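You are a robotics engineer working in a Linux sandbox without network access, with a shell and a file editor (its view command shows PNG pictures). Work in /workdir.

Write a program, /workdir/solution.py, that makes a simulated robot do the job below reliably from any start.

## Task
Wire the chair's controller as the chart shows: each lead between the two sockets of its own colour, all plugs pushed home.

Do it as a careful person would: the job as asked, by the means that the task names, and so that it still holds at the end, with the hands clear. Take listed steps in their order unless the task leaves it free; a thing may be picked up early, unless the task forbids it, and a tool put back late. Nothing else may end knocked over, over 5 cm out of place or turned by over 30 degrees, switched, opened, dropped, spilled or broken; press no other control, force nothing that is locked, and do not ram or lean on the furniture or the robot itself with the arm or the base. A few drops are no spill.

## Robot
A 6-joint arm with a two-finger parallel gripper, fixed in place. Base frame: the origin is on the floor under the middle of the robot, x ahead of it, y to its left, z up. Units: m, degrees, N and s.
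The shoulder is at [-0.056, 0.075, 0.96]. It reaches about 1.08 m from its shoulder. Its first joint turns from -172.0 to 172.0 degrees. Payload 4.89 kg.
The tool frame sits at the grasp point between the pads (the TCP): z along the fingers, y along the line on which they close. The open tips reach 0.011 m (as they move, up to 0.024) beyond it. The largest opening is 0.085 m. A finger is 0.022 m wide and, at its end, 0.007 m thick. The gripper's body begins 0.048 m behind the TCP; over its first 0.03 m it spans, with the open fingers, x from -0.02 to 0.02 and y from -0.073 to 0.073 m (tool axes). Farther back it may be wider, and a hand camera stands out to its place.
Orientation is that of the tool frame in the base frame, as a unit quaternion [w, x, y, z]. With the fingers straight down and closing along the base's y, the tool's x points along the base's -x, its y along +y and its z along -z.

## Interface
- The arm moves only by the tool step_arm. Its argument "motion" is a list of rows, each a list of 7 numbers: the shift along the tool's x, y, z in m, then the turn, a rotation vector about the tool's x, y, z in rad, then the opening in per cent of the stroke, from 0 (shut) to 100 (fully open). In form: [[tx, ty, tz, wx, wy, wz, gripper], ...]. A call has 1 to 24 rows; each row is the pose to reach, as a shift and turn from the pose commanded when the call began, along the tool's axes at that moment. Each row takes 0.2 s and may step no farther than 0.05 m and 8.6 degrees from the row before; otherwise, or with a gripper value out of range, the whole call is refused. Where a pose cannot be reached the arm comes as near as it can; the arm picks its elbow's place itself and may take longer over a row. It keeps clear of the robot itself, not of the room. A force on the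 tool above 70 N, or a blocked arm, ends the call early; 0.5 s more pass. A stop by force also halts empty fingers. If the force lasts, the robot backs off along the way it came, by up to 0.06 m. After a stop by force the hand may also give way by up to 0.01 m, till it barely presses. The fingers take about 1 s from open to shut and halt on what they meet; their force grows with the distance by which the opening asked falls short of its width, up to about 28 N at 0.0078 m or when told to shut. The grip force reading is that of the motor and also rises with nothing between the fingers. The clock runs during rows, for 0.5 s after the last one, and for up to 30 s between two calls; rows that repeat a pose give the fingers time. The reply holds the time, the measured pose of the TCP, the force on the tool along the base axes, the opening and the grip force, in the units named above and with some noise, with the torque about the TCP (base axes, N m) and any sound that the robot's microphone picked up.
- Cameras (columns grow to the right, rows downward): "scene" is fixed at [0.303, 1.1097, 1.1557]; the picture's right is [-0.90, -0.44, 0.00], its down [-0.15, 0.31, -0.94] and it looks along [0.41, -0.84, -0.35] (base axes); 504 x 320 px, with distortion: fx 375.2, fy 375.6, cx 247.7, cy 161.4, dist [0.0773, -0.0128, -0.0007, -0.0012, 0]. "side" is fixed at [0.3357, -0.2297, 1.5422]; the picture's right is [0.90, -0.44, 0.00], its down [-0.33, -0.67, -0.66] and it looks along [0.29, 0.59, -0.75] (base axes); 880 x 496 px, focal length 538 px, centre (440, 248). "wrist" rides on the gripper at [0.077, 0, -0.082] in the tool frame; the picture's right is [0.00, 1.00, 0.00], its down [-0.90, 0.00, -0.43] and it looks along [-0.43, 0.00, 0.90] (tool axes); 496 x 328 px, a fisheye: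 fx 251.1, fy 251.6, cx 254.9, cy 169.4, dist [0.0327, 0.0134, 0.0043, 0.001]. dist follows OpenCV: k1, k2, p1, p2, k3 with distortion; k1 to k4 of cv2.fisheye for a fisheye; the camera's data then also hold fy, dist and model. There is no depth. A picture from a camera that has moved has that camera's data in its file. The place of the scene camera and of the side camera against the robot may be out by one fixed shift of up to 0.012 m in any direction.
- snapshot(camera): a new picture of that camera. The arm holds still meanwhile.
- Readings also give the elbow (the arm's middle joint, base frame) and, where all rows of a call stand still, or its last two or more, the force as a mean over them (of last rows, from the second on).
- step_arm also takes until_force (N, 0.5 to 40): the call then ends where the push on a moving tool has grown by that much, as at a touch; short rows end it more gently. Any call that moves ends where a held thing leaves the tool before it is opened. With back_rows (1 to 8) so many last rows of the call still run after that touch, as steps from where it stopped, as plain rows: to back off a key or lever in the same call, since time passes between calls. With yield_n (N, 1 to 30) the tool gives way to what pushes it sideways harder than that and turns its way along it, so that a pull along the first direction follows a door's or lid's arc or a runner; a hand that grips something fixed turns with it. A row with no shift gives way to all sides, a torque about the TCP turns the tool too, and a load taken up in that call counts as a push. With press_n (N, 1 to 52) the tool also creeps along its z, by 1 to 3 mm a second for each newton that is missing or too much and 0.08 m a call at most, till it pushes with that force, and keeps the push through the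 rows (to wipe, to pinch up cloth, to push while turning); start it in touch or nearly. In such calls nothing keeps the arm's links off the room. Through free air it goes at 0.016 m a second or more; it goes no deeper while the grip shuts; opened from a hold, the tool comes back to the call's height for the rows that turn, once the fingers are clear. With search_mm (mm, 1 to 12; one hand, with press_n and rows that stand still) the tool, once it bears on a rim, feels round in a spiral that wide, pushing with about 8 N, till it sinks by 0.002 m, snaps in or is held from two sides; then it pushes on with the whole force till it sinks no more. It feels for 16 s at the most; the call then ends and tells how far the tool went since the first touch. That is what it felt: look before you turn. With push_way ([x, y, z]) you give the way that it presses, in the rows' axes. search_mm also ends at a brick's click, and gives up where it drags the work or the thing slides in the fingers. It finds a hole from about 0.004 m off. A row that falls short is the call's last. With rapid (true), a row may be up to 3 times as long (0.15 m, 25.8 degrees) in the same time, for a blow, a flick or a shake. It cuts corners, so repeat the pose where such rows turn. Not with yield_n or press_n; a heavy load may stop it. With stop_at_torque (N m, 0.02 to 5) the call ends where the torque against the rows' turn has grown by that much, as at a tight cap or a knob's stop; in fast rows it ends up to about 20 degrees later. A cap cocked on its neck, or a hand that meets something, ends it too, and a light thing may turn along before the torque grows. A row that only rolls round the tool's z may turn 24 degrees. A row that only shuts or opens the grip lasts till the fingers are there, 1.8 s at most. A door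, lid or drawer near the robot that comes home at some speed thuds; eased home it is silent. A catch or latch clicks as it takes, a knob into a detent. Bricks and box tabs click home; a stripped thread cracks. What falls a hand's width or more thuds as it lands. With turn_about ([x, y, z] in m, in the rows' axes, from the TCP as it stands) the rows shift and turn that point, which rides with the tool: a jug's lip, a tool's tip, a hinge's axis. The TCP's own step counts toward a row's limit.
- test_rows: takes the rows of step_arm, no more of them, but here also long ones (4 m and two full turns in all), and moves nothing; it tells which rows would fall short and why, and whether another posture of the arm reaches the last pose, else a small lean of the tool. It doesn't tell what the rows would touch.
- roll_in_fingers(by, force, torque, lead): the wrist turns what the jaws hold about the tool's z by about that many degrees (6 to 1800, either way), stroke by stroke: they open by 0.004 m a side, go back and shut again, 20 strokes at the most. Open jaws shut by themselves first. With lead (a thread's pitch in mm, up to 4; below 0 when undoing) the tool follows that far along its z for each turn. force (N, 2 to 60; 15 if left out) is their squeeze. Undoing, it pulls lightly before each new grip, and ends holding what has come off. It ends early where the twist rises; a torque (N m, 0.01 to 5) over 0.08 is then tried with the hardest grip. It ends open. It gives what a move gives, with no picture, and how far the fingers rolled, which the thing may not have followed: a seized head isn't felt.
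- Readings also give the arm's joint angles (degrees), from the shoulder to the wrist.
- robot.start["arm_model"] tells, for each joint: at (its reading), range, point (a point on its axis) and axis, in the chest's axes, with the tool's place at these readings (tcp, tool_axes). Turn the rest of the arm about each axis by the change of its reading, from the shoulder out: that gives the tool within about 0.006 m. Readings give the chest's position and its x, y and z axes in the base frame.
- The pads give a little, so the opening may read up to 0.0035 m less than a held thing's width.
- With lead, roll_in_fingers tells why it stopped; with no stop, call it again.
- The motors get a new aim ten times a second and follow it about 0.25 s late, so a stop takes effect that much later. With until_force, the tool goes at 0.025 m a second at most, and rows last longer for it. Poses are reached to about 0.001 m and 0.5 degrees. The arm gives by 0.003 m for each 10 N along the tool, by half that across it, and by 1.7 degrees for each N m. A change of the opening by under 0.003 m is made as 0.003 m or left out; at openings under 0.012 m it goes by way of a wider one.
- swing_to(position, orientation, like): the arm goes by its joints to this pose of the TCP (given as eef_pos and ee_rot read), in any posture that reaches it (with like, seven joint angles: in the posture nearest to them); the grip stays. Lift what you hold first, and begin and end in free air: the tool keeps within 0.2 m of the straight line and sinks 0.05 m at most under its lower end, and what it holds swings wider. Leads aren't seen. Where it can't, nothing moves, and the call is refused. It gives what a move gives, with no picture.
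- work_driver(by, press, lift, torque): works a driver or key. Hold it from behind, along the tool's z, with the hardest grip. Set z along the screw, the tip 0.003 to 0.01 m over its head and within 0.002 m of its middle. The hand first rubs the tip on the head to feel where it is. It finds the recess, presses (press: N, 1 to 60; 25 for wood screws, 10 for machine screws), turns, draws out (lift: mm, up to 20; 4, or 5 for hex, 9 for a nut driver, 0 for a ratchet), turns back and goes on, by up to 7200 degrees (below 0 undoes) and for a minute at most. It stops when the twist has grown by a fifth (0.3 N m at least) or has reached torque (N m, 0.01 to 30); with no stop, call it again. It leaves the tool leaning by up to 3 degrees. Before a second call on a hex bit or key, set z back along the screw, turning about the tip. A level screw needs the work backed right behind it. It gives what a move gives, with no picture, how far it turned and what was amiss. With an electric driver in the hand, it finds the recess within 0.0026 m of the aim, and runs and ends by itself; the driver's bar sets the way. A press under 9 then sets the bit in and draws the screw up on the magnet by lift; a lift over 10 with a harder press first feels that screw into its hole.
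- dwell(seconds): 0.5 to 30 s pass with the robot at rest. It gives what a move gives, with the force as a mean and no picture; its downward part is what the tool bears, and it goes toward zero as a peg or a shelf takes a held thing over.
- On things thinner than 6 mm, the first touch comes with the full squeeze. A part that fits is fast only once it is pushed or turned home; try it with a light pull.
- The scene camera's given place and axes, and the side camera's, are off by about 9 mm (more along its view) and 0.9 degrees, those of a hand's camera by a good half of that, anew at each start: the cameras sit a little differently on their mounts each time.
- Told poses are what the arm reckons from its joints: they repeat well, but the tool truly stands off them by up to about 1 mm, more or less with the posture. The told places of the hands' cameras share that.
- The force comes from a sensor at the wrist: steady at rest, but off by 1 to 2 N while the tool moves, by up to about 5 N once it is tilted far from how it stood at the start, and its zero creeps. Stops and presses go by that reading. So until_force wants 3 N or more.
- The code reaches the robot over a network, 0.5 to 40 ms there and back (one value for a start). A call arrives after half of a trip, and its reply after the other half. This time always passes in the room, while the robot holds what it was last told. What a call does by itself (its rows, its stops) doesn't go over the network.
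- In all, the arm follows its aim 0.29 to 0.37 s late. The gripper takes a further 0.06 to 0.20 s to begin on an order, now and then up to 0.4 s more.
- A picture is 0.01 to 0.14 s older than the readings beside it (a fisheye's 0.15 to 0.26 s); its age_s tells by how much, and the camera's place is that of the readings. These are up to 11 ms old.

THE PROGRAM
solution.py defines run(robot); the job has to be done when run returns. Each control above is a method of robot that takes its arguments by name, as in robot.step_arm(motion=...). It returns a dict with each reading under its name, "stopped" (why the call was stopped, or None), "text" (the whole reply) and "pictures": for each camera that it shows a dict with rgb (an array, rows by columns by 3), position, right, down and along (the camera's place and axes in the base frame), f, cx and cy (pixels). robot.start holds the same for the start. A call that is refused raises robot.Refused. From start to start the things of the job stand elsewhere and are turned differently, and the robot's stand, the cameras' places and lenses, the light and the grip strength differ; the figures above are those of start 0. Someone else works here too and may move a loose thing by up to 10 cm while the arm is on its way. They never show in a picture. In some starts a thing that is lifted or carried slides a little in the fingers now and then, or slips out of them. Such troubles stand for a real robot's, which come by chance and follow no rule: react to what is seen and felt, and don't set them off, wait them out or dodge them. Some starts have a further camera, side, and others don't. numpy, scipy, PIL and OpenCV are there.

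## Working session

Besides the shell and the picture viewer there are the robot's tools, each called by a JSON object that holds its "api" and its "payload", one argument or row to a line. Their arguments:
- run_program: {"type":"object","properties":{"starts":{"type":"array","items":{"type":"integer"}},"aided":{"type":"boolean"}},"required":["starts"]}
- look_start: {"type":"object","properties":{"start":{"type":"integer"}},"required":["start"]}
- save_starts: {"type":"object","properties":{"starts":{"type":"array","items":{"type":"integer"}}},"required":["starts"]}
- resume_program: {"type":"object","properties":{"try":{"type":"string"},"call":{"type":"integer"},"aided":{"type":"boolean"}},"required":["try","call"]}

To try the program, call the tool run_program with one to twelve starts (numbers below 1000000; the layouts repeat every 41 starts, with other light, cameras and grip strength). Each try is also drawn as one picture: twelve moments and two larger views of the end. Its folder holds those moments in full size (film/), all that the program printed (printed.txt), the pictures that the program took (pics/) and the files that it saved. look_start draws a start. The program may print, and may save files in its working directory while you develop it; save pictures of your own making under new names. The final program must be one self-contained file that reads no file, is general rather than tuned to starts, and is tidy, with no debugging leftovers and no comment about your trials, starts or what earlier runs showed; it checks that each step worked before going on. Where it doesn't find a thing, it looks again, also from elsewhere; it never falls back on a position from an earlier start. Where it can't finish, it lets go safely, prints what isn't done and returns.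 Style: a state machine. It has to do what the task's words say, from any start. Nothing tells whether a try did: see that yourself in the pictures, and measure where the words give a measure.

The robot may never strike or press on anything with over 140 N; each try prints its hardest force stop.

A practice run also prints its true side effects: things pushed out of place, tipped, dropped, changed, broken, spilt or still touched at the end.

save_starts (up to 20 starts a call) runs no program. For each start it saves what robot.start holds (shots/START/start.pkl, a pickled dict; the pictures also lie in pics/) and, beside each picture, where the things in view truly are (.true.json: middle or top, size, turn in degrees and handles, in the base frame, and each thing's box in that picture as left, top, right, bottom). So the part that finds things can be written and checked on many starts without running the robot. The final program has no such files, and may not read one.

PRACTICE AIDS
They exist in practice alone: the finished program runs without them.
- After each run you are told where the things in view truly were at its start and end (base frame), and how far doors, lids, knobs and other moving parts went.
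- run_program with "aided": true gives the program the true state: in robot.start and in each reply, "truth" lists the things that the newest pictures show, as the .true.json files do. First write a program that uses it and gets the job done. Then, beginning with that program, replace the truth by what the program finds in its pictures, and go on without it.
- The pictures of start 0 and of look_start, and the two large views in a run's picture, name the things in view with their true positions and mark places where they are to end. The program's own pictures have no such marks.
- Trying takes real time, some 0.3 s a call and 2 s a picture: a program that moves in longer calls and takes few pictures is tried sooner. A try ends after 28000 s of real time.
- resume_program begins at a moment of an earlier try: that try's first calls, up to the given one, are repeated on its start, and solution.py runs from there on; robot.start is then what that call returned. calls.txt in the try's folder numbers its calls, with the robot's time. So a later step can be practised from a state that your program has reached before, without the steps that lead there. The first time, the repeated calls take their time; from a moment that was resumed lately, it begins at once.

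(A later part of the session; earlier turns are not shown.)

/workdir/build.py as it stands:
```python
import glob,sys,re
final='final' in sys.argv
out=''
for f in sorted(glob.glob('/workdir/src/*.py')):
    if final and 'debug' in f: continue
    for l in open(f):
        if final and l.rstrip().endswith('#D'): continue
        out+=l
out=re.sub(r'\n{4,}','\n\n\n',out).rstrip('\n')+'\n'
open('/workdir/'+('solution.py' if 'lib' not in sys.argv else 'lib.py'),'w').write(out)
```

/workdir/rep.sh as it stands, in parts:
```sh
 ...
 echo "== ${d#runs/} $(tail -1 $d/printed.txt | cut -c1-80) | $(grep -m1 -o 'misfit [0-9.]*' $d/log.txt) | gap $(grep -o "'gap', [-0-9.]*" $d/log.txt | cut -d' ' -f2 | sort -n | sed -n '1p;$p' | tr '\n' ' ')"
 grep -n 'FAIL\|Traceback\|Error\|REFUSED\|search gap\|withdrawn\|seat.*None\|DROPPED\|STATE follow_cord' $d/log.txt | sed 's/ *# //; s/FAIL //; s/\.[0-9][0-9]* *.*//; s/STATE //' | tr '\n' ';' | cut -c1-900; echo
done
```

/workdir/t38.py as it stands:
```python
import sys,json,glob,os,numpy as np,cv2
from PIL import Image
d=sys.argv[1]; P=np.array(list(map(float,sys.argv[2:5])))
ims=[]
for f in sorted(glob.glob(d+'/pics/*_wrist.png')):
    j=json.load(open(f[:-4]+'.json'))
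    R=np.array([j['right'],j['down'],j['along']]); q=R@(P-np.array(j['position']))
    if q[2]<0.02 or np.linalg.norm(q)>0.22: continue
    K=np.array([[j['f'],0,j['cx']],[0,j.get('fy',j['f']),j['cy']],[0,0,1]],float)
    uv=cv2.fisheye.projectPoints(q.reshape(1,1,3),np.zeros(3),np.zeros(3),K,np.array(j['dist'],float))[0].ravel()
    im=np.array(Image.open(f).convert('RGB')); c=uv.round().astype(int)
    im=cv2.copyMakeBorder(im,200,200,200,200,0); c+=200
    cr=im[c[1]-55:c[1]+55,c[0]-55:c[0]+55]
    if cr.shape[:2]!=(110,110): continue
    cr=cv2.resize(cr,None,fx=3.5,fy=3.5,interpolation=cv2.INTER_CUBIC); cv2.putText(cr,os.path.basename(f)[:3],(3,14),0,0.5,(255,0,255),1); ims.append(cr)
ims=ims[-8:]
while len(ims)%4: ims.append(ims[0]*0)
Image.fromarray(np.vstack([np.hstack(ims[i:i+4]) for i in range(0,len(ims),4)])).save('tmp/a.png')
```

{"api": "run_program", "payload": {
  "starts": [76,117,158,199,392,474],
  "aided": true
}}

```text
start 76: the program ran to its end; ended at 705 s after 454 calls; force stops 0; side effects: none; picture: runs/050_start76/film.png
truly, at the start (base frame, m): red lead middle [0.674, 0.414, 0.745]; red plug middle [0.793, 0.359, 0.747], turned -92.0 degrees; red plug middle [0.796, 0.463, 0.747], turned -92.0 degrees; blue lead middle [0.576, 0.604, 0.743]; blue plug middle [0.689, 0.535, 0.747], turned -98.0 degrees; blue plug middle [0.704, 0.638, 0.747], turned -98.0 degrees; yellow lead middle [0.617, 0.28, 0.743]; yellow plug middle [0.705, 0.379, 0.747], turned -64.0 degrees; yellow plug middle [0.75, 0.284, 0.747], turned -66.0 degrees; green lead middle [0.612, 0.225, 0.746]; green plug middle [0.745, 0.228, 0.748], turned -112.0 degrees; green plug middle [0.706, 0.132, 0.747], turned -111.0 degrees; white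 lead middle [0.634, 0.118, 0.745]; white plug middle [0.751, 0.177, 0.747], turned -89.0 degrees; white plug middle [0.76, 0.074, 0.747], turned -86.0 degrees
truly, at the end (base frame, m): red lead middle [0.732, 0.488, 0.762]; red plug middle [0.85, 0.434, 0.782], turned -90.0 degrees; red plug middle [0.85, 0.545, 0.782], turned -90.0 degrees; blue lead middle [0.754, 0.539, 0.771]; blue plug middle [0.85, 0.392, 0.782], turned -90.0 degrees; blue plug middle [0.85, 0.685, 0.782], turned -90.0 degrees; yellow lead middle [0.731, 0.249, 0.761]; yellow plug middle [0.85, 0.308, 0.782], turned -90.0 degrees; yellow plug middle [0.85, 0.185, 0.782], turned -90.0 degrees; green lead middle [0.746, 0.216, 0.767]; green plug middle [0.85, 0.35, 0.782], turned -90.0 degrees; green plug middle [0.85, 0.092, 0.782], turned -90.0 degrees; white lead middle [0.747, 0.137, 0.766]; white plug middle [0.85, 0.266, 0.782], turned -88.0 degrees; white plug middle [0.85, 0.0, 0.782], turned -90.0 degrees; limit switch middle [1.056, 0.852, 0.753], turned -90.0 degrees
A white plug may have come loose.
A white plug is not home.
All leads are wired.
2 705

start 117: the program ran to its end; ended at 656 s after 437 calls; force stops 0; side effects: none; picture: runs/050_start117/film.png
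truly, at the start (base frame, m): red lead middle [0.674, 0.414, 0.745]; red plug middle [0.793, 0.359, 0.747], turned -92.0 degrees; red plug middle [0.796, 0.463, 0.747], turned -92.0 degrees; blue lead middle [0.576, 0.604, 0.743]; blue plug middle [0.689, 0.535, 0.747], turned -98.0 degrees; blue plug middle [0.704, 0.638, 0.747], turned -98.0 degrees; yellow lead middle [0.617, 0.28, 0.743]; yellow plug middle [0.705, 0.379, 0.747], turned -64.0 degrees; yellow plug middle [0.75, 0.284, 0.747], turned -66.0 degrees; green lead middle [0.612, 0.225, 0.746]; green plug middle [0.745, 0.228, 0.748], turned -112.0 degrees; green plug middle [0.706, 0.132, 0.747], turned -111.0 degrees; white lead middle [0.634, 0.118, 0.745]; white plug middle [0.751, 0.177, 0.747], turned -89.0 degrees; white plug middle [0.76, 0.074, 0.747], turned -86.0 degrees
truly, at the end (base frame, m): red lead middle [0.732, 0.488, 0.762]; red plug middle [0.85, 0.434, 0.782], turned -90.0 degrees; red plug middle [0.85, 0.545, 0.782], turned -90.0 degrees; blue lead middle [0.754, 0.539, 0.771]; blue plug middle [0.85, 0.392, 0.782], turned -90.0 degrees; blue plug middle [0.85, 0.685, 0.782], turned -89.0 degrees; yellow lead middle [0.732, 0.255, 0.761]; yellow plug middle [0.85, 0.308, 0.782], turned -90.0 degrees; yellow plug middle [0.85, 0.185, 0.782], turned -90.0 degrees; green lead middle [0.745, 0.219, 0.768]; green plug middle [0.85, 0.35, 0.782], turned -90.0 degrees; green plug middle [0.85, 0.092, 0.782], turned -90.0 degrees; white lead middle [0.748, 0.133, 0.761]; white plug middle [0.85, 0.266, 0.782], turned -88.0 degrees; white plug middle [0.85, 0.0, 0.782], turned -90.0 degrees; parts bin middle [1.13, 0.85, 0.782], turned -92.0 degrees
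A white plug may have come loose.
A white plug is not home.
All leads are wired.
2 656

start 158: the program ran to its end; ended at 723 s after 485 calls; force stops 0; side effects: none; picture: runs/050_start158/film.png
truly, at the start (base frame, m): red lead middle [0.674, 0.414, 0.745]; red plug middle [0.793, 0.359, 0.747], turned -92.0 degrees; red plug middle [0.796, 0.463, 0.747], turned -92.0 degrees; blue lead middle [0.576, 0.604, 0.743]; blue plug middle [0.689, 0.535, 0.747], turned -98.0 degrees; blue plug middle [0.704, 0.638, 0.747], turned -98.0 degrees; yellow lead middle [0.617, 0.28, 0.743]; yellow plug middle [0.705, 0.379, 0.747], turned -64.0 degrees; yellow plug middle [0.75, 0.284, 0.747], turned -66.0 degrees; green lead middle [0.612, 0.225, 0.746]; green plug middle [0.745, 0.228, 0.748], turned -112.0 degrees; green plug middle [0.706, 0.132, 0.747], turned -111.0 degrees; white lead middle [0.634, 0.118, 0.745]; white plug middle [0.751, 0.177, 0.747], turned -89.0 degrees; white plug middle [0.76, 0.074, 0.747], turned -86.0 degrees
truly, at the end (base frame, m): red lead middle [0.732, 0.487, 0.762]; red plug middle [0.85, 0.434, 0.782], turned -90.0 degrees; red plug middle [0.85, 0.545, 0.782], turned -90.0 degrees; blue lead middle [0.754, 0.539, 0.771]; blue plug middle [0.85, 0.392, 0.782], turned -90.0 degrees; blue plug middle [0.85, 0.685, 0.782], turned -90.0 degrees; yellow lead middle [0.731, 0.249, 0.761]; yellow plug middle [0.85, 0.308, 0.782], turned -90.0 degrees; yellow plug middle [0.85, 0.185, 0.782], turned -90.0 degrees; green lead middle [0.745, 0.221, 0.768]; green plug middle [0.85, 0.35, 0.782], turned -90.0 degrees; green plug middle [0.85, 0.092, 0.782], turned -90.0 degrees; white lead middle [0.749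, 0.134, 0.761]; white plug middle [0.85, 0.266, 0.782], turned -90.0 degrees; white plug middle [0.85, 0.0, 0.782], turned -90.0 degrees; parts bin middle [1.13, 0.85, 0.782], turned -92.0 degrees
A white plug may have come loose.
A white plug is not home.
A white plug may have come loose.
A white plug is not home.
All leads are wired.
4 723

start 199: the program ran to its end; ended at 671 s after 441 calls; force stops 0; side effects: none; picture: runs/050_start199/film.png
truly, at the start (base frame, m): red lead middle [0.674, 0.414, 0.745]; red plug middle [0.793, 0.359, 0.747], turned -92.0 degrees; red plug middle [0.796, 0.463, 0.747], turned -92.0 degrees; blue lead middle [0.576, 0.604, 0.743]; blue plug middle [0.689, 0.535, 0.747], turned -98.0 degrees; blue plug middle [0.704, 0.638, 0.747], turned -98.0 degrees; yellow lead middle [0.617, 0.28, 0.743]; yellow plug middle [0.705, 0.379, 0.747], turned -64.0 degrees; yellow plug middle [0.75, 0.284, 0.747], turned -66.0 degrees; green lead middle [0.612, 0.225, 0.746]; green plug middle [0.745, 0.228, 0.748], turned -112.0 degrees; green plug middle [0.706, 0.132, 0.747], turned -111.0 degrees; white lead middle [0.634, 0.118, 0.745]; white plug middle [0.751, 0.177, 0.747], turned -89.0 degrees; white plug middle [0.76, 0.074, 0.747], turned -86.0 degrees
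truly, at the end (base frame, m): red lead middle [0.732, 0.489, 0.762]; red plug middle [0.85, 0.434, 0.782], turned -90.0 degrees; red plug middle [0.85, 0.545, 0.782], turned -90.0 degrees; blue lead middle [0.754, 0.539, 0.771]; blue plug middle [0.85, 0.392, 0.782], turned -91.0 degrees; blue plug middle [0.85, 0.685, 0.782], turned -90.0 degrees; yellow lead middle [0.734, 0.271, 0.762]; yellow plug middle [0.85, 0.308, 0.782], turned -90.0 degrees; yellow plug middle [0.85, 0.185, 0.782], turned -91.0 degrees; green lead middle [0.749, 0.207, 0.767]; green plug middle [0.85, 0.35, 0.782], turned -90.0 degrees; green plug middle [0.85, 0.092, 0.782], turned -90.0 degrees; white lead middle [0.75, 0.147, 0.767]; white plug middle [0.85, 0.266, 0.782], turned -88.0 degrees; white plug middle [0.85, 0.0, 0.782], turned -91.0 degrees; parts bin middle [1.13, 0.85, 0.782], turned -92.0 degrees
A white plug may have come loose.
A white plug is not home.
All leads are wired.
2 671

start 392: the program ran to its end; ended at 632 s after 422 calls; force stops 0; side effects: none; picture: runs/050_start392/film.png
truly, at the start (base frame, m): red lead middle [0.588, 0.401, 0.745]; red plug middle [0.72, 0.407, 0.747], turned -67.0 degrees; red plug middle [0.678, 0.499, 0.747], turned -65.0 degrees; blue lead middle [0.613, 0.644, 0.743]; blue plug middle [0.743, 0.672, 0.747], turned -54.0 degrees; blue plug middle [0.682, 0.757, 0.747], turned -54.0 degrees; yellow lead middle [0.619, 0.333, 0.743]; yellow plug middle [0.751, 0.338, 0.747], turned -111.0 degrees; yellow plug middle [0.713, 0.241, 0.747], turned -111.0 degrees; green lead middle [0.481, 0.357, 0.741]; green plug middle [0.604, 0.41, 0.748], turned -89.0 degrees; green plug middle [0.6, 0.304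, 0.747], turned -90.0 degrees; white lead middle [0.597, 0.05, 0.743]; white plug middle [0.699, 0.135, 0.747], turned -73.0 degrees; white plug middle [0.729, 0.035, 0.747], turned -73.0 degrees
truly, at the end (base frame, m): red lead middle [0.681, 0.533, 0.761]; red plug middle [0.8, 0.484, 0.782], turned -90.0 degrees; red plug middle [0.8, 0.596, 0.782], turned -90.0 degrees; blue lead middle [0.704, 0.589, 0.77]; blue plug middle [0.8, 0.443, 0.782], turned -90.0 degrees; blue plug middle [0.8, 0.735, 0.782], turned -90.0 degrees; yellow lead middle [0.681, 0.297, 0.761]; yellow plug middle [0.8, 0.358, 0.782], turned -90.0 degrees; yellow plug middle [0.8, 0.236, 0.782], turned -90.0 degrees; green lead middle [0.695, 0.272, 0.769]; green plug middle [0.8, 0.401, 0.782], turned -90.0 degrees; green plug middle [0.8, 0.142, 0.782], turned -91.0 degrees; white lead middle [0.697, 0.184, 0.766]; white plug middle [0.8, 0.316, 0.782], turned -90.0 degrees; white plug middle [0.8, 0.05, 0.782], turned -90.0 degrees; limit switch middle [1.006, 0.902, 0.753], turned -90.0 degrees
All leads are wired.
0 632

start 474: the program ran to its end; ended at 629 s after 418 calls; force stops 0; side effects: none; picture: runs/050_start474/film.png
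truly, at the start (base frame, m): red lead middle [0.588, 0.401, 0.745]; red plug middle [0.72, 0.407, 0.747], turned -67.0 degrees; red plug middle [0.678, 0.499, 0.747], turned -65.0 degrees; blue lead middle [0.613, 0.644, 0.743]; blue plug middle [0.743, 0.672, 0.747], turned -54.0 degrees; blue plug middle [0.682, 0.757, 0.747], turned -54.0 degrees; yellow lead middle [0.619, 0.333, 0.743]; yellow plug middle [0.751, 0.338, 0.747], turned -111.0 degrees; yellow plug middle [0.713, 0.241, 0.747], turned -111.0 degrees; green lead middle [0.481, 0.357, 0.741]; green plug middle [0.604, 0.41, 0.748], turned -89.0 degrees; green plug middle [0.6, 0.304, 0.747], turned -90.0 degrees; white lead middle [0.597, 0.05, 0.743]; white plug middle [0.699, 0.135, 0.747], turned -73.0 degrees; white plug middle [0.729, 0.035, 0.747], turned -73.0 degrees
truly, at the end (base frame, m): red lead middle [0.681, 0.532, 0.762]; red plug middle [0.8, 0.484, 0.782], turned -90.0 degrees; red plug middle [0.8, 0.595, 0.782], turned -90.0 degrees; blue lead middle [0.704, 0.589, 0.771]; blue plug middle [0.8, 0.442, 0.782], turned -90.0 degrees; blue plug middle [0.8, 0.735, 0.782], turned -90.0 degrees; yellow lead middle [0.681, 0.295, 0.761]; yellow plug middle [0.8, 0.358, 0.782], turned -90.0 degrees; yellow plug middle [0.8, 0.236, 0.782], turned -90.0 degrees; green lead middle [0.694, 0.272, 0.769]; green plug middle [0.8, 0.4, 0.782], turned -90.0 degrees; green plug middle [0.8, 0.143, 0.782], turned -91.0 degrees; white lead middle [0.697, 0.184, 0.766]; white plug middle [0.8, 0.316, 0.782], turned -89.0 degrees; white plug middle [0.8, 0.051, 0.782], turned -90.0 degrees; parts bin middle [1.08, 0.9, 0.782], turned -92.0 degrees
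All leads are wired.
0 629
```

```bash
cd /workdir && for s in 76 158 199; do echo == $s; grep -n "chosen\|seat white\|across white\|FAIL\|# pressed\|# slant [^0]\|pop\|push gap" runs/050_start$s/log.txt | sed 's/ *# / /' | cut -c1-170 | awk '/chosen/||/white/||/FAIL/||/pressed/||/slant/||/pop/' ; done
```

```text
== 76
47: chosen red ('[0.7957 0.4638 0.7469]', -1) to [0.8586 0.5459 0.7824]
108: chosen red ('[0.7925 0.3578 0.7469]', 2) to [0.8588 0.4351 0.7822]
169: chosen white ('[0.7606 0.0737 0.7469]', 4) to [0.8603 0.0003 0.7821]
206: seat white (0.89, 'gap', -0.03, -0.0, 'err [0.4 0.6 0.2][-0.2  0.8  0.2]') 0.
209: across white (0.98, 'gap', 0.75, 0.2, 'err [-0.4  0.7  0.1][ 0.3 -0.1  0.3]') 0.
229: chosen white ('[0.755  0.1752 0.7469]', 18) to [0.8595 0.2668 0.7822]
280: seat white (0.9, 'gap', 0.2, -0.1, 'err [-0.7  0.9  0.3][-0.1  1.9  0.1]') 0.267
283: across white (0.96, 'gap', -0.6, 0.1, 'err [0.1 1.3 0.3][-0.2  0.8  0.2]') 0.267
302: chosen yellow ('[0.7497 0.284  0.7469]', 24) to [0.8598 0.1859 0.7822]
373: chosen yellow ('[0.7065 0.3831 0.7469]', 33) to [0.8593 0.3087 0.7822]
435: chosen blue ('[0.7023 0.6388 0.7469]', -8) to [0.8582 0.6861 0.7825]
456: slant 4
483: pressed [-3.7 -1.8 -0.4] True [5.133  1.2989 0.2569] 0.0338
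509: chosen blue ('[0.6878 0.5357 0.7469]', -8) to [0.859  0.3929 0.7822]
578: chosen green ('[0.7059 0.1317 0.747 ]', -22) to [0.8602 0.0925 0.7822]
643: chosen green ('[0.7599 0.1821 0.747 ]', -6) to [0.8593 0.3507 0.7822]
701: seat white (0.96, 'gap', 1.71, -6.7, 'err [-0.4  0.5  0.2][-0.9  1.4  0.5]') 0.
704: across white (0.99, 'gap', 2.34, -7.0, 'err [-1.1  0.9  0.1][0.3 0.7 0.2]') 0.
705: FAIL check_all white
709: seat white (0.96, 'gap', 2.13, -5.2, 'err [-0.8  0.5  0.2][-0.8  1.2  2. ]') 0.
712: across white (0.95, 'gap', 2.22, -3.9, 'err [-0.9  0.4 -0.1][ 0.3 -0.7  3.3]') 0.
713: FAIL inspect white
732: seat white (0.89, 'gap', 0.25, 0.0, 'err [0.1 0.3 0.2][-0.   0.7  0.2]') 0.
735: across white (0.99, 'gap', 1.0, 0.1, 'err [-0.6  0.9  0.1][ 0.2 -0.3  0.3]') 0.
740: seat white (0.9, 'gap', 0.3, -0.4, 'err [0.1 0.3 0.2][-0.   0.7 -0.2]') 0.
743: across white (0.99, 'gap', 1.01, 0.1, 'err [-0.6  0.7  0.1][ 0.3 -0.2  0.3]') 0.
758: seat white (0.88, 'gap', 0.33, 1.9, 'err [-0.8  0.2  0.3][-0.1  1.   0.1]') 0.267
761: across white (0.98, 'gap', -0.06, 1.5, 'err [-0.4  0.7  0.3][-0.3 -0.3 -0.4]') 0.267
== 158
47: chosen red ('[0.7969 0.4639 0.7477]', -2) to [0.86   0.5455 0.7829]
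124: chosen red ('[0.7931 0.3583 0.7477]', 3) to [0.8598 0.4346 0.783 ]
185: chosen white ('[0.7607 0.0737 0.7477]', 4) to [0.8595 0.0004 0.783 ]
223: seat white (0.88, 'gap', -1.09, -0.2, 'err [0.5 0.7 1.1][-0.2 -0.1 -0.3]') 0.
226: across white (0.97, 'gap', 0.01, -0.2, 'err [-0.6  0.7  1.1][-0.2 -0.3 -0.3]') 0.
246: chosen white ('[0.756  0.1758 0.7476]', 19) to [0.8597 0.2666 0.7831]
284: seat white (0.89, 'gap', -0.28, -0.1, 'err [-0.   0.7  1.2][-0.1  0.6 -0.2]') 0.267
287: across white (0.97, 'gap', 0.53, -0.3, 'err [-0.8  1.1  1.2][-0.1 -0.5 -0.3]') 0.267
306: chosen yellow ('[0.7505 0.2841 0.7478]', 24) to [0.8598 0.1856 0.7828]
365: chosen yellow ('[0.7069 0.3826 0.7477]', 31) to [0.8597 0.3085 0.783 ]
424: chosen blue ('[0.7042 0.6385 0.7477]', -8) to [0.8602 0.6857 0.783 ]
445: slant 4
472: pressed [-4.7 -2.3  3.8] True [6.1173 2.5732 0.1235] 1.7378
498: chosen blue ('[0.6893 0.5357 0.7477]', -8) to [0.8599 0.3927 0.7831]
568: chosen green ('[0.7063 0.1321 0.7477]', -21) to [0.8596 0.0924 0.7829]
636: chosen green ('[0.7616 0.1855 0.7477]', -11) to [0.8597 0.3505 0.7831]
694: seat white (0.95, 'gap', 1.12, -7.5, 'err [0.2 1.2 1.1][-0.9  1.3  0.5]') 0.
697: across white (0.98, 'gap', 1.96, -8.2, 'err [-0.6  1.   1.1][-0.1  0.9 -0.3]') 0.
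698: FAIL check_all white
702: seat white (0.94, 'gap', 1.2, -7.5, 'err [0.2 1.  1.1][-0.9  1.5  0.5]') 0.
705: across white (0.98, 'gap', 1.43, -8.1, 'err [-0.1  1.   1.1][-0.1  0.8 -0.1]') 0.
706: FAIL inspect white
725: seat white (0.91, 'gap', -0.78, -0.1, 'err [0.3 0.8 1.1][-0.2  0.7 -0.2]') 0.
728: across white (0.97, 'gap', 0.1, -0.5, 'err [-0.6  0.9  1.1][-0.1  0.1 -0.5]') 0.
733: seat white (0.87, 'gap', -0.99, 0.0, 'err [0.5 0.7 1.1][-0.2  0.6 -0. ]') 0.
736: across white (0.98, 'gap', -0.23, -0.2, 'err [-0.3  1.1  1.1][-0.1  0.3 -0.2]') 0.
751: seat white (0.89, 'gap', 0.47, 3.1, 'err [0.3 0.8 1.2][-0.1  1.   0. ]') 0.267
754: across white (0.97, 'gap', 0.78, 2.9, 'err [-0.   0.8  1.1][-0.3 -1.3 -0.1]') 0.267
755: FAIL check_all white
759: seat white (0.9, 'gap', 0.47, 2.9, 'err [0.3 0.7 1.2][-0.1  0.9 -0.1]') 0.267
762: across white (0.98, 'gap', 1.02, 2.8, 'err [-0.3  0.8  1.1][-0.3 -0.5 -0.3]') 0.267
763: FAIL inspect white
780: seat white (0.85, 'gap', -0.05, 0.0, 'err [-0.2  0.5  1.2][-0.   0.7 -0. ]') 0.267
783: across white (0.98, 'gap', 0.51, -0.0, 'err [-0.8  0.9  1.2][-0.2 -0.1 -0.1]') 0.267
788: seat white (0.91, 'gap', -0.52, -0.0, 'err [-0.   0.9  1.1][-0.1  0.9 -0.1]') 0.
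791: across white (0.98, 'gap', 0.06, -0.3, 'err [-0.6  1.3  1.2][-0.1 -0.  -0.3]') 0.
806: seat white (0.84, 'gap', -0.11, 0.1, 'err [-0.2  0.5  1.2][-0.1  1.   0. ]') 0.267
809: across white (0.97, 'gap', 0.5, 0.1, 'err [-0.8  0.8  1.2][-0.2  0.1  0. ]') 0.267
== 199
47: chosen red ('[0.7959 0.4628 0.746 ]', -2) to [0.8597 0.5452 0.7813]
108: chosen red ('[0.7912 0.3581 0.746 ]', 2) to [0.8596 0.4342 0.7812]
169: chosen white ('[0.7591 0.0735 0.746 ]', 4) to [0.8593 0.0001 0.7813]
206: seat white (0.85, 'gap', -0.28, -0.1, 'err [-0.5  0.  -0.6][-0.2  0.6 -0.2]') 0.
209: across white (0.98, 'gap', 0.13, -0.1, 'err [-0.9  0.2 -0.6][-0.2  0.3 -0.1]') 0.
228: chosen white ('[0.7553 0.1746 0.746 ]', 22) to [0.8593 0.2661 0.7813]
268: seat white (0.84, 'gap', -0.48, 0.3, 'err [-0.   0.  -1.6][-0.1 -1.5  0.3]') 0.266
271: across white (0.96, 'gap', 0.38, -0.5, 'err [-0.9  0.5 -1.6][-0.2 -1.9 -0.5]') 0.266
290: chosen yellow ('[0.7495 0.2835 0.746 ]', 23) to [0.8594 0.1852 0.7813]
350: chosen yellow ('[0.706  0.3817 0.7459]', 32) to [0.8594 0.3081 0.7813]
409: chosen blue ('[0.688  0.5357 0.746 ]', -8) to [0.8594 0.3921 0.7813]
469: chosen blue ('[0.7099 0.6371 0.7459]', 53) to [0.8599 0.6854 0.7814]
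493: slant 3
520: pressed [-3.1 -0.2  1.5] True [ 6.464   1.1591 -1.3285] 1.2243
545: chosen green ('[0.7048 0.1315 0.746 ]', -21) to [0.8594 0.0921 0.7812]
610: chosen green ('[0.7607 0.1759 0.746 ]', -15) to [0.8594 0.3501 0.7813]
668: seat white (0.95, 'gap', 1.31, -7.5, 'err [-1.2  0.5 -0.6][-0.6  0.6  0.4]') 0.
671: across white (0.95, 'gap', 0.98, -5.3, 'err [-0.7 -0.2 -0.4][-0.2  1.7  2.6]') 0.
672: FAIL check_all white
676: seat white (0.95, 'gap', 1.62, -7.5, 'err [-1.5  0.4 -0.6][-0.7  0.5  0.5]') 0.
679: across white (0.97, 'gap', 1.69, -5.8, 'err [-1.4 -0.4 -0.4][-0.3  2.6  2.2]') 0.
680: FAIL inspect white
699: seat white (0.86, 'gap', 0.17, -0.6, 'err [-1.   0.3 -0.6][-0.2  0.4  0.4]') 0.
702: across white (0.97, 'gap', 0.17, -0.7, 'err [-1.   0.6 -0.5][-0.2  0.3  0.3]') 0.
707: seat white (0.84, 'gap', -0.02, -0.6, 'err [-0.8  0.2 -0.6][-0.2  0.6  0.4]') 0.
710: across white (0.97, 'gap', 0.29, -0.7, 'err [-1.1  0.2 -0.6][-0.2  0.1  0.3]') 0.
725: seat white (0.86, 'gap', 0.65, 1.5, 'err [-1.2 -0.  -0.6][-0.1  0.8 -0.6]') 0.266
728: across white (0.98, 'gap', 0.76, 1.2, 'err [-1.3 -0.  -0.6][-0.3 -0.6 -0.8]') 0.266
```

```bash
cd /workdir && python3 t38.py runs/050_start76 0.84 0.266 0.782; ls runs/050_start76/film
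```

```text
00_0s.png
01_26s.png
02_66s.png
03_94s.png
04_124s.png
05_162s.png
06_225s.png
07_287s.png
08_357s.png
09_442s.png
10_576s.png
11_705s.png
```

View /workdir/tmp/a.png

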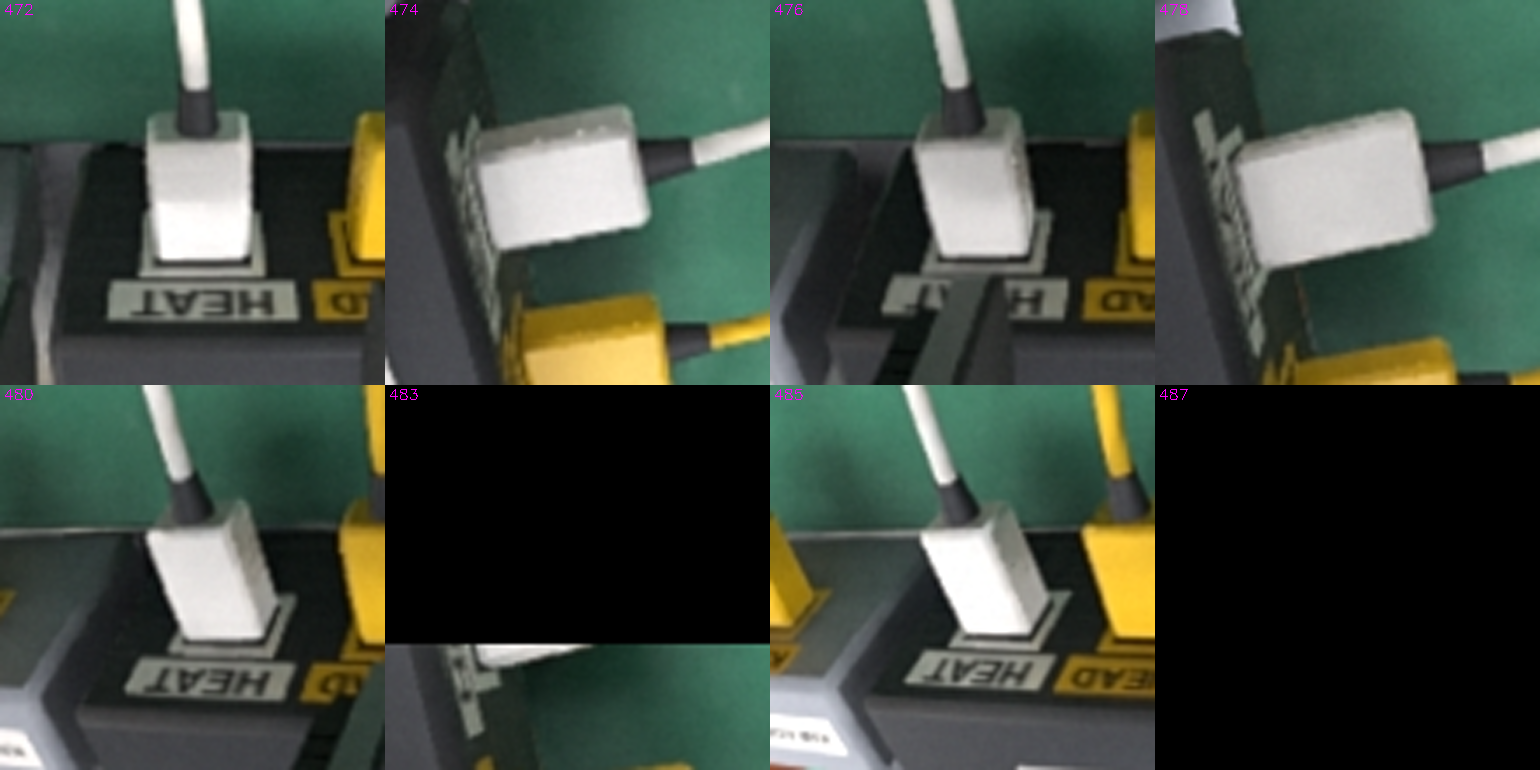

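```bash
cd /workdir && sed -n 456,492p runs/050_start76/log.txt | cut -c1-230; for s in 117 392 474; do grep -A6 -B3 "# pressed" runs/050_start$s/log.txt | cut -c1-200 | grep -v STATE; echo; done
```

```text
  # slant 4
    mv 248 t 390.4 [0.8121, 0.6839, 0.8006] err [ 0.2 -0.3  0.1] [-0.1  0.4 -0. ] F [ 0.4  0.  -1.4] w 0.02  
STATE insert 390.4
    mv 249 t 391.8 [0.8221, 0.6848, 0.7999] err [-6.8  0.5 -0.6] [-0.1  0.3 -0.1] F [ 3.1 -0.4 -1.2] w 0.02 {'until_force': 12} ["stopped in row 3: the force on the tool changed by as much as was asked; the commanded pose now lies
  # probe gap 4.707 False
STATE push 391.8
    mv 250 t 393.4 [0.8281, 0.6855, 0.8003] err [-9.7  0.6  0.4] [-0.3  0.7 -0.3] F [-23.1  -8.3   0.8] w 0.02 {'until_force': 32} ['heard: snap']
  # push gap -1.0685 True [-23.1  -8.3   0.8]
STATE release 393.4
    mv 251 t 394.7 [0.828, 0.6855, 0.8002] err [ 3.3  0.  -0.1] [ 0.1 -0.1  0. ] F [-15.8  -5.5   0.9] w 0.02  
    mv 252 t 397.3 [0.828, 0.6855, 0.8002] err [0. 0. 0.] [ 0.   0.  -0.1] F [ 0.1  0.2 -1.3] w 0.03  
    mv 253 t 398.4 [0.8252, 0.6852, 0.7995] err [ 5.2 -0.3 -0.7] [ 0.3 -0.4  0.5] F [ 0.3  0.2 -1. ] w 0.03  
    mv 254 t 400.1 [0.825, 0.6852, 0.8496] err [-0.2  0.   0.1] [0. 0. 0.] F [ 0.6  0.  -1.3] w 0.03  
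STATE straighten 400.1
    mv 255 t 401.4 [0.8202, 0.6828, 0.8578] err [ 0.1 -0.3  0.3] [-0.2 -0.1 -0. ] F [ 0.6 -0.1 -1.6] w 0.0501  
    look 75 seat call 256
  # seat blue (0.73, 'gap', 1.7, 2.3, 'err [-3.5  1.4  0.5][-0.1  0.4  0.4]') 0.686
    mv 257 t 404.6 [0.8305, 0.692, 0.8623] err [ 0.1  0.1 -0.2] [-0.1  0.2  0.1] F [1.7 0.1 0. ] w 0.0501  
    look 76 seat call 258
  # across blue (0.99, 'gap', 0.03, 1.6, 'err [-1.8  1.8  0.4][-0.1 -0.8 -0.2]') 0.686
STATE press 404.6
    mv 259 t 408. [0.7978, 0.6868, 0.8574] err [-0.2  0.9  0.1] [ 0.1  0.2 -0. ] F [ 0.8 -0.3 -1.2] w 0.0279  
    mv 260 t 409.6 [0.7982, 0.6855, 0.846] err [ 0.2 -0.4 -0.1] [ 0.  -0.5  0.1] F [ 0.3 -0.  -0.8] w 0.0279  
    mv 261 t 412.7 [0.7977, 0.6858, 0.7911] err [-0.3 -0.1 -0. ] [ 0.1  0.2 -0. ] F [ 0.2 -0.2 -0.2] w 0.0279 {'until_force': 5} 
  # short [-0.3234 -0.1015 -0.0035]
    mv 262 t 414.4 [0.7977, 0.6858, 0.791] err [ 0.   0.  -0.1] [0. 0. 0.] F [ 0.2  0.1 -0.4] w 0.0108  
    mv 263 t 416. [0.8034, 0.6874, 0.7916] err [-9.7  1.5  0.6] [-0.3  0.6 -0.4] F [-3.7 -1.8 -0.4] w 0.0108 {'until_force': 30} ["stopped in row 3: the force on the tool changed by as much as was asked; the commanded pose now lie
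  # pressed [-3.7 -1.8 -0.4] True [5.133  1.2989 0.2569] 0.0338
    mv 264 t 417.3 [0.7994, 0.6878, 0.7912] err [ 1.1  0.4 -0.4] [ 0.1 -0.1  0.3] F [ 0.4 -0.1 -1.5] w 0.0108  
    mv 265 t 419.1 [0.7994, 0.6878, 0.7912] err [0. 0. 0.] [0. 0. 0.] F [ 0.4 -0.1 -1.5] w 0.03  
    mv 266 t 420.8 [0.7996, 0.688, 0.8407] err [ 0.2  0.2 -0.5] [0. 0. 0.] F [ 0.8 -0.2 -1. ] w 0.03  
STATE inspect 420.8
    mv 267 t 421.9 [0.7995, 0.688, 0.8467] err [-0.1  0.   0.2] [-0.1  0.1 -0. ] F [ 0.5 -0.2 -1.6] w 0.0501  
    mv 268 t 423.2 [0.8198, 0.6835, 0.8576] err [-0.3  0.4  0.1] [-0.3 -0.  -0.2] F [ 0.1 -0.2 -1.4] w 0.0501  
    look 77 seat call 269
  # seat blue (0.74, 'gap', 0.86, -0.2, 'err [-2.7  1.3  0.6][-0.3  0.3 -0. ]') 0.686
    mv 270 t 426.4 [0.8308, 0.6914, 0.8624] err [ 0.4 -0.5 -0.1] [0.4 0.2 0.2] F [1.3 0.3 0.3] w 0.0501  
  # short [-1.3495  0.0762  0.4961]
    mv 250 t 382.7 [0.7986, 0.6862, 0.7922] err [0.  0.1 0. ] [0. 0. 0.] F [ 0.2 -0.9  1.5] w 0.0112  
    mv 251 t 384.2 [0.8052, 0.6882, 0.7918] err [-11.    2.   -0.4] [-0.5  0.7 -0.3] F [-4.5 -2.3  2.3] w 0.0069 {'until_force': 30} ["stopped in row 3: the force on the tool changed by as much as was
  # pressed [-4.5 -2.3  2.3] True [ 4.9743  1.8081 -0.1712] 1.1514
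    mv 252 t 386.1 [0.8012, 0.6885, 0.7912] err [ 1.   0.3 -0.6] [0. 0. 0.] F [ 0.  -0.3  0.9] w 0.0109  
    mv 253 t 387.8 [0.8012, 0.6885, 0.7913] err [0.  0.  0.1] [ 0.1 -0.1  0. ] F [-0.2 -0.4  0.6] w 0.03  
    mv 254 t 389.4 [0.8013, 0.6886, 0.8413] err [0.1 0.1 0. ] [-0.1  0.  -0. ] F [ 0.  -0.8  0.1] w 0.03  
    mv 255 t 390.5 [0.8013, 0.6887, 0.847] err [0.  0.1 0.1] [0. 0. 0.] F [ 0.2 -1.   0.5] w 0.0502  
    mv 256 t 391.7 [0.8205, 0.6807, 0.8578] err [-0.8 -0.9 -0.3] [-0.  -0.   0.1] F [ 0.1 -0.9  0.7] w 0.0502  

  # short [-0.293   0.0244  0.5179]
    mv 302 t 451.2 [0.7492, 0.7352, 0.7913] err [-0.1 -0.1  0. ] [-0.   0.1 -0. ] F [ 1.2 -1.2 -1.1] w 0.0112  
    mv 303 t 452.7 [0.7552, 0.7374, 0.7918] err [-9.8  2.2  0.5] [-0.3  0.4 -0.2] F [-2.3 -3.4  0. ] w 0.0073 {'until_force': 30} ["stopped in row 3: the force on the tool changed by as much as was as
  # pressed [-2.3 -3.4  0. ] True [5.5542 1.9831 0.966 ] 0.4246
    mv 304 t 454.6 [0.7509, 0.7374, 0.7908] err [ 1.3 -0.  -1. ] [0. 0. 0.] F [ 3.1 -1.2 -1.4] w 0.0112  
    mv 305 t 456.3 [0.751, 0.7374, 0.7908] err [0.1 0.  0. ] [0. 0. 0.] F [ 2.3 -1.2 -1.4] w 0.03  
    mv 306 t 457.9 [0.7507, 0.7374, 0.8405] err [-0.3  0.  -0.3] [0. 0. 0.] F [ 1.6 -1.  -2.1] w 0.03  
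    mv 307 t 459. [0.7506, 0.7373, 0.8464] err [-0.1 -0.1  0.2] [0. 0. 0.] F [ 1.4 -1.1 -2.1] w 0.0502  
    mv 308 t 460.3 [0.7675, 0.7274, 0.8575] err [0.2 0.2 0.3] [ 0.2 -0.  -0.1] F [ 0.9 -1.  -2.1] w 0.0502  

  # short [ 0.3066 -0.0684  0.2724]
    mv 298 t 445.4 [0.7487, 0.7344, 0.7927] err [0.  0.  0.1] [-0.3  0.6  0. ] F [-3.7  0.1 -1.9] w 0.0107  
    mv 299 t 446.8 [0.7545, 0.7365, 0.7918] err [-9.8  2.1 -0.9] [-0.2  0.3 -0.1] F [-7.7 -2.5 -1.1] w 0.0084 {'until_force': 30} ["stopped in row 3: the force on the tool changed by as much as was as
  # pressed [-7.7 -2.5 -1.1] True [ 5.9065  1.9904 -0.7253] 0.7504
    mv 300 t 448.6 [0.7495, 0.7366, 0.7913] err [ 0.9  0.1 -0.5] [-0.1  0.3 -0.1] F [-3.8 -0.1 -1.7] w 0.0107  
    mv 301 t 450.3 [0.7495, 0.7366, 0.7913] err [0. 0. 0.] [0. 0. 0.] F [-3.5  0.2 -1.8] w 0.0296  
    mv 302 t 451.9 [0.7496, 0.7365, 0.8412] err [ 0.1 -0.1 -0.1] [0. 0. 0.] F [-3.2  0.5 -2.3] w 0.0296  
    mv 303 t 453. [0.7498, 0.7366, 0.8487] err [0.2 0.1 1. ] [0. 0. 0.] F [-3.8  0.7 -2.2] w 0.0496  
    mv 304 t 455.1 [0.767, 0.7286, 0.8584] err [-0.4  1.2 -0.3] [-0.2 -0.1  0.3] F [-3.6  0.2 -1.6] w 0.0496  
```

```bash
cd /workdir && python3 build.py final && python3 lint.py && awk 'length>120' solution.py | wc -l && grep -n "dbg\|peek\|#D\|truth\|open(\|EXTRA" solution.py; diff tmp/solution_047.py solution.py; cp solution.py tmp/solution_051.py; rm -rf tmp/src_051; cp -r src tmp/src_051
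```

```text
unused top []
View [] []
Socket [] []
Row [] []
Plug [] []
Grasp [] []
Hold [] []
Scene [] []
Reach [] []
Arm [] []
Job [] []
undefined set()
0
281c281
<         """Take as sockets what these close views show of them, at the depth where they agree."""
---
>         """Take as sockets what these close views show of them, on the front where they agree best."""
299,300c299,301
<         def hits(depth):
<             return eyes + sights * ((self.before(eyes) - depth) / (sights @ self.into))[:, None]
---
>         def hits(depth, slope):
>             normal = self.into + slope * self.across
>             return eyes + sights * (((self.middle - eyes) @ normal - depth) / (sights @ normal))[:, None]
302,303c303,304
<         def agreement(depth):
<             gaps = np.linalg.norm(hits(depth)[:, None] - hits(depth), axis=-1)
---
>         def agreement(points):
>             gaps = np.linalg.norm(points[:, None] - points, axis=-1)
306,307c307,309
<         depth = max(np.arange(-0.04, 0.04, 0.001), key=lambda d: agreement(d) @ scores ** 2)
<         merit, points = scores ** 2 + agreement(depth), hits(depth)
---
>         fronts = itertools.product(np.arange(-0.04, 0.04, 0.001), np.arange(-0.06, 0.061, 0.004))
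>         points = max((hits(*front) for front in fronts), key=lambda points: agreement(points) @ scores ** 2)
>         merit = scores ** 2 + agreement(points)
1168a1171
>     A far socket:       release > straighten > press > inspect
1535c1538,1543
<         return self.inspect
---
>         return self.straighten if self.slant else self.inspect
> 
>     def straighten(self):
>         """Give a plug that went in at a slant a second, straight push."""
>         self.plug = self.look_at(self.socket)
>         return self.press if self.plug else self.inspect
```

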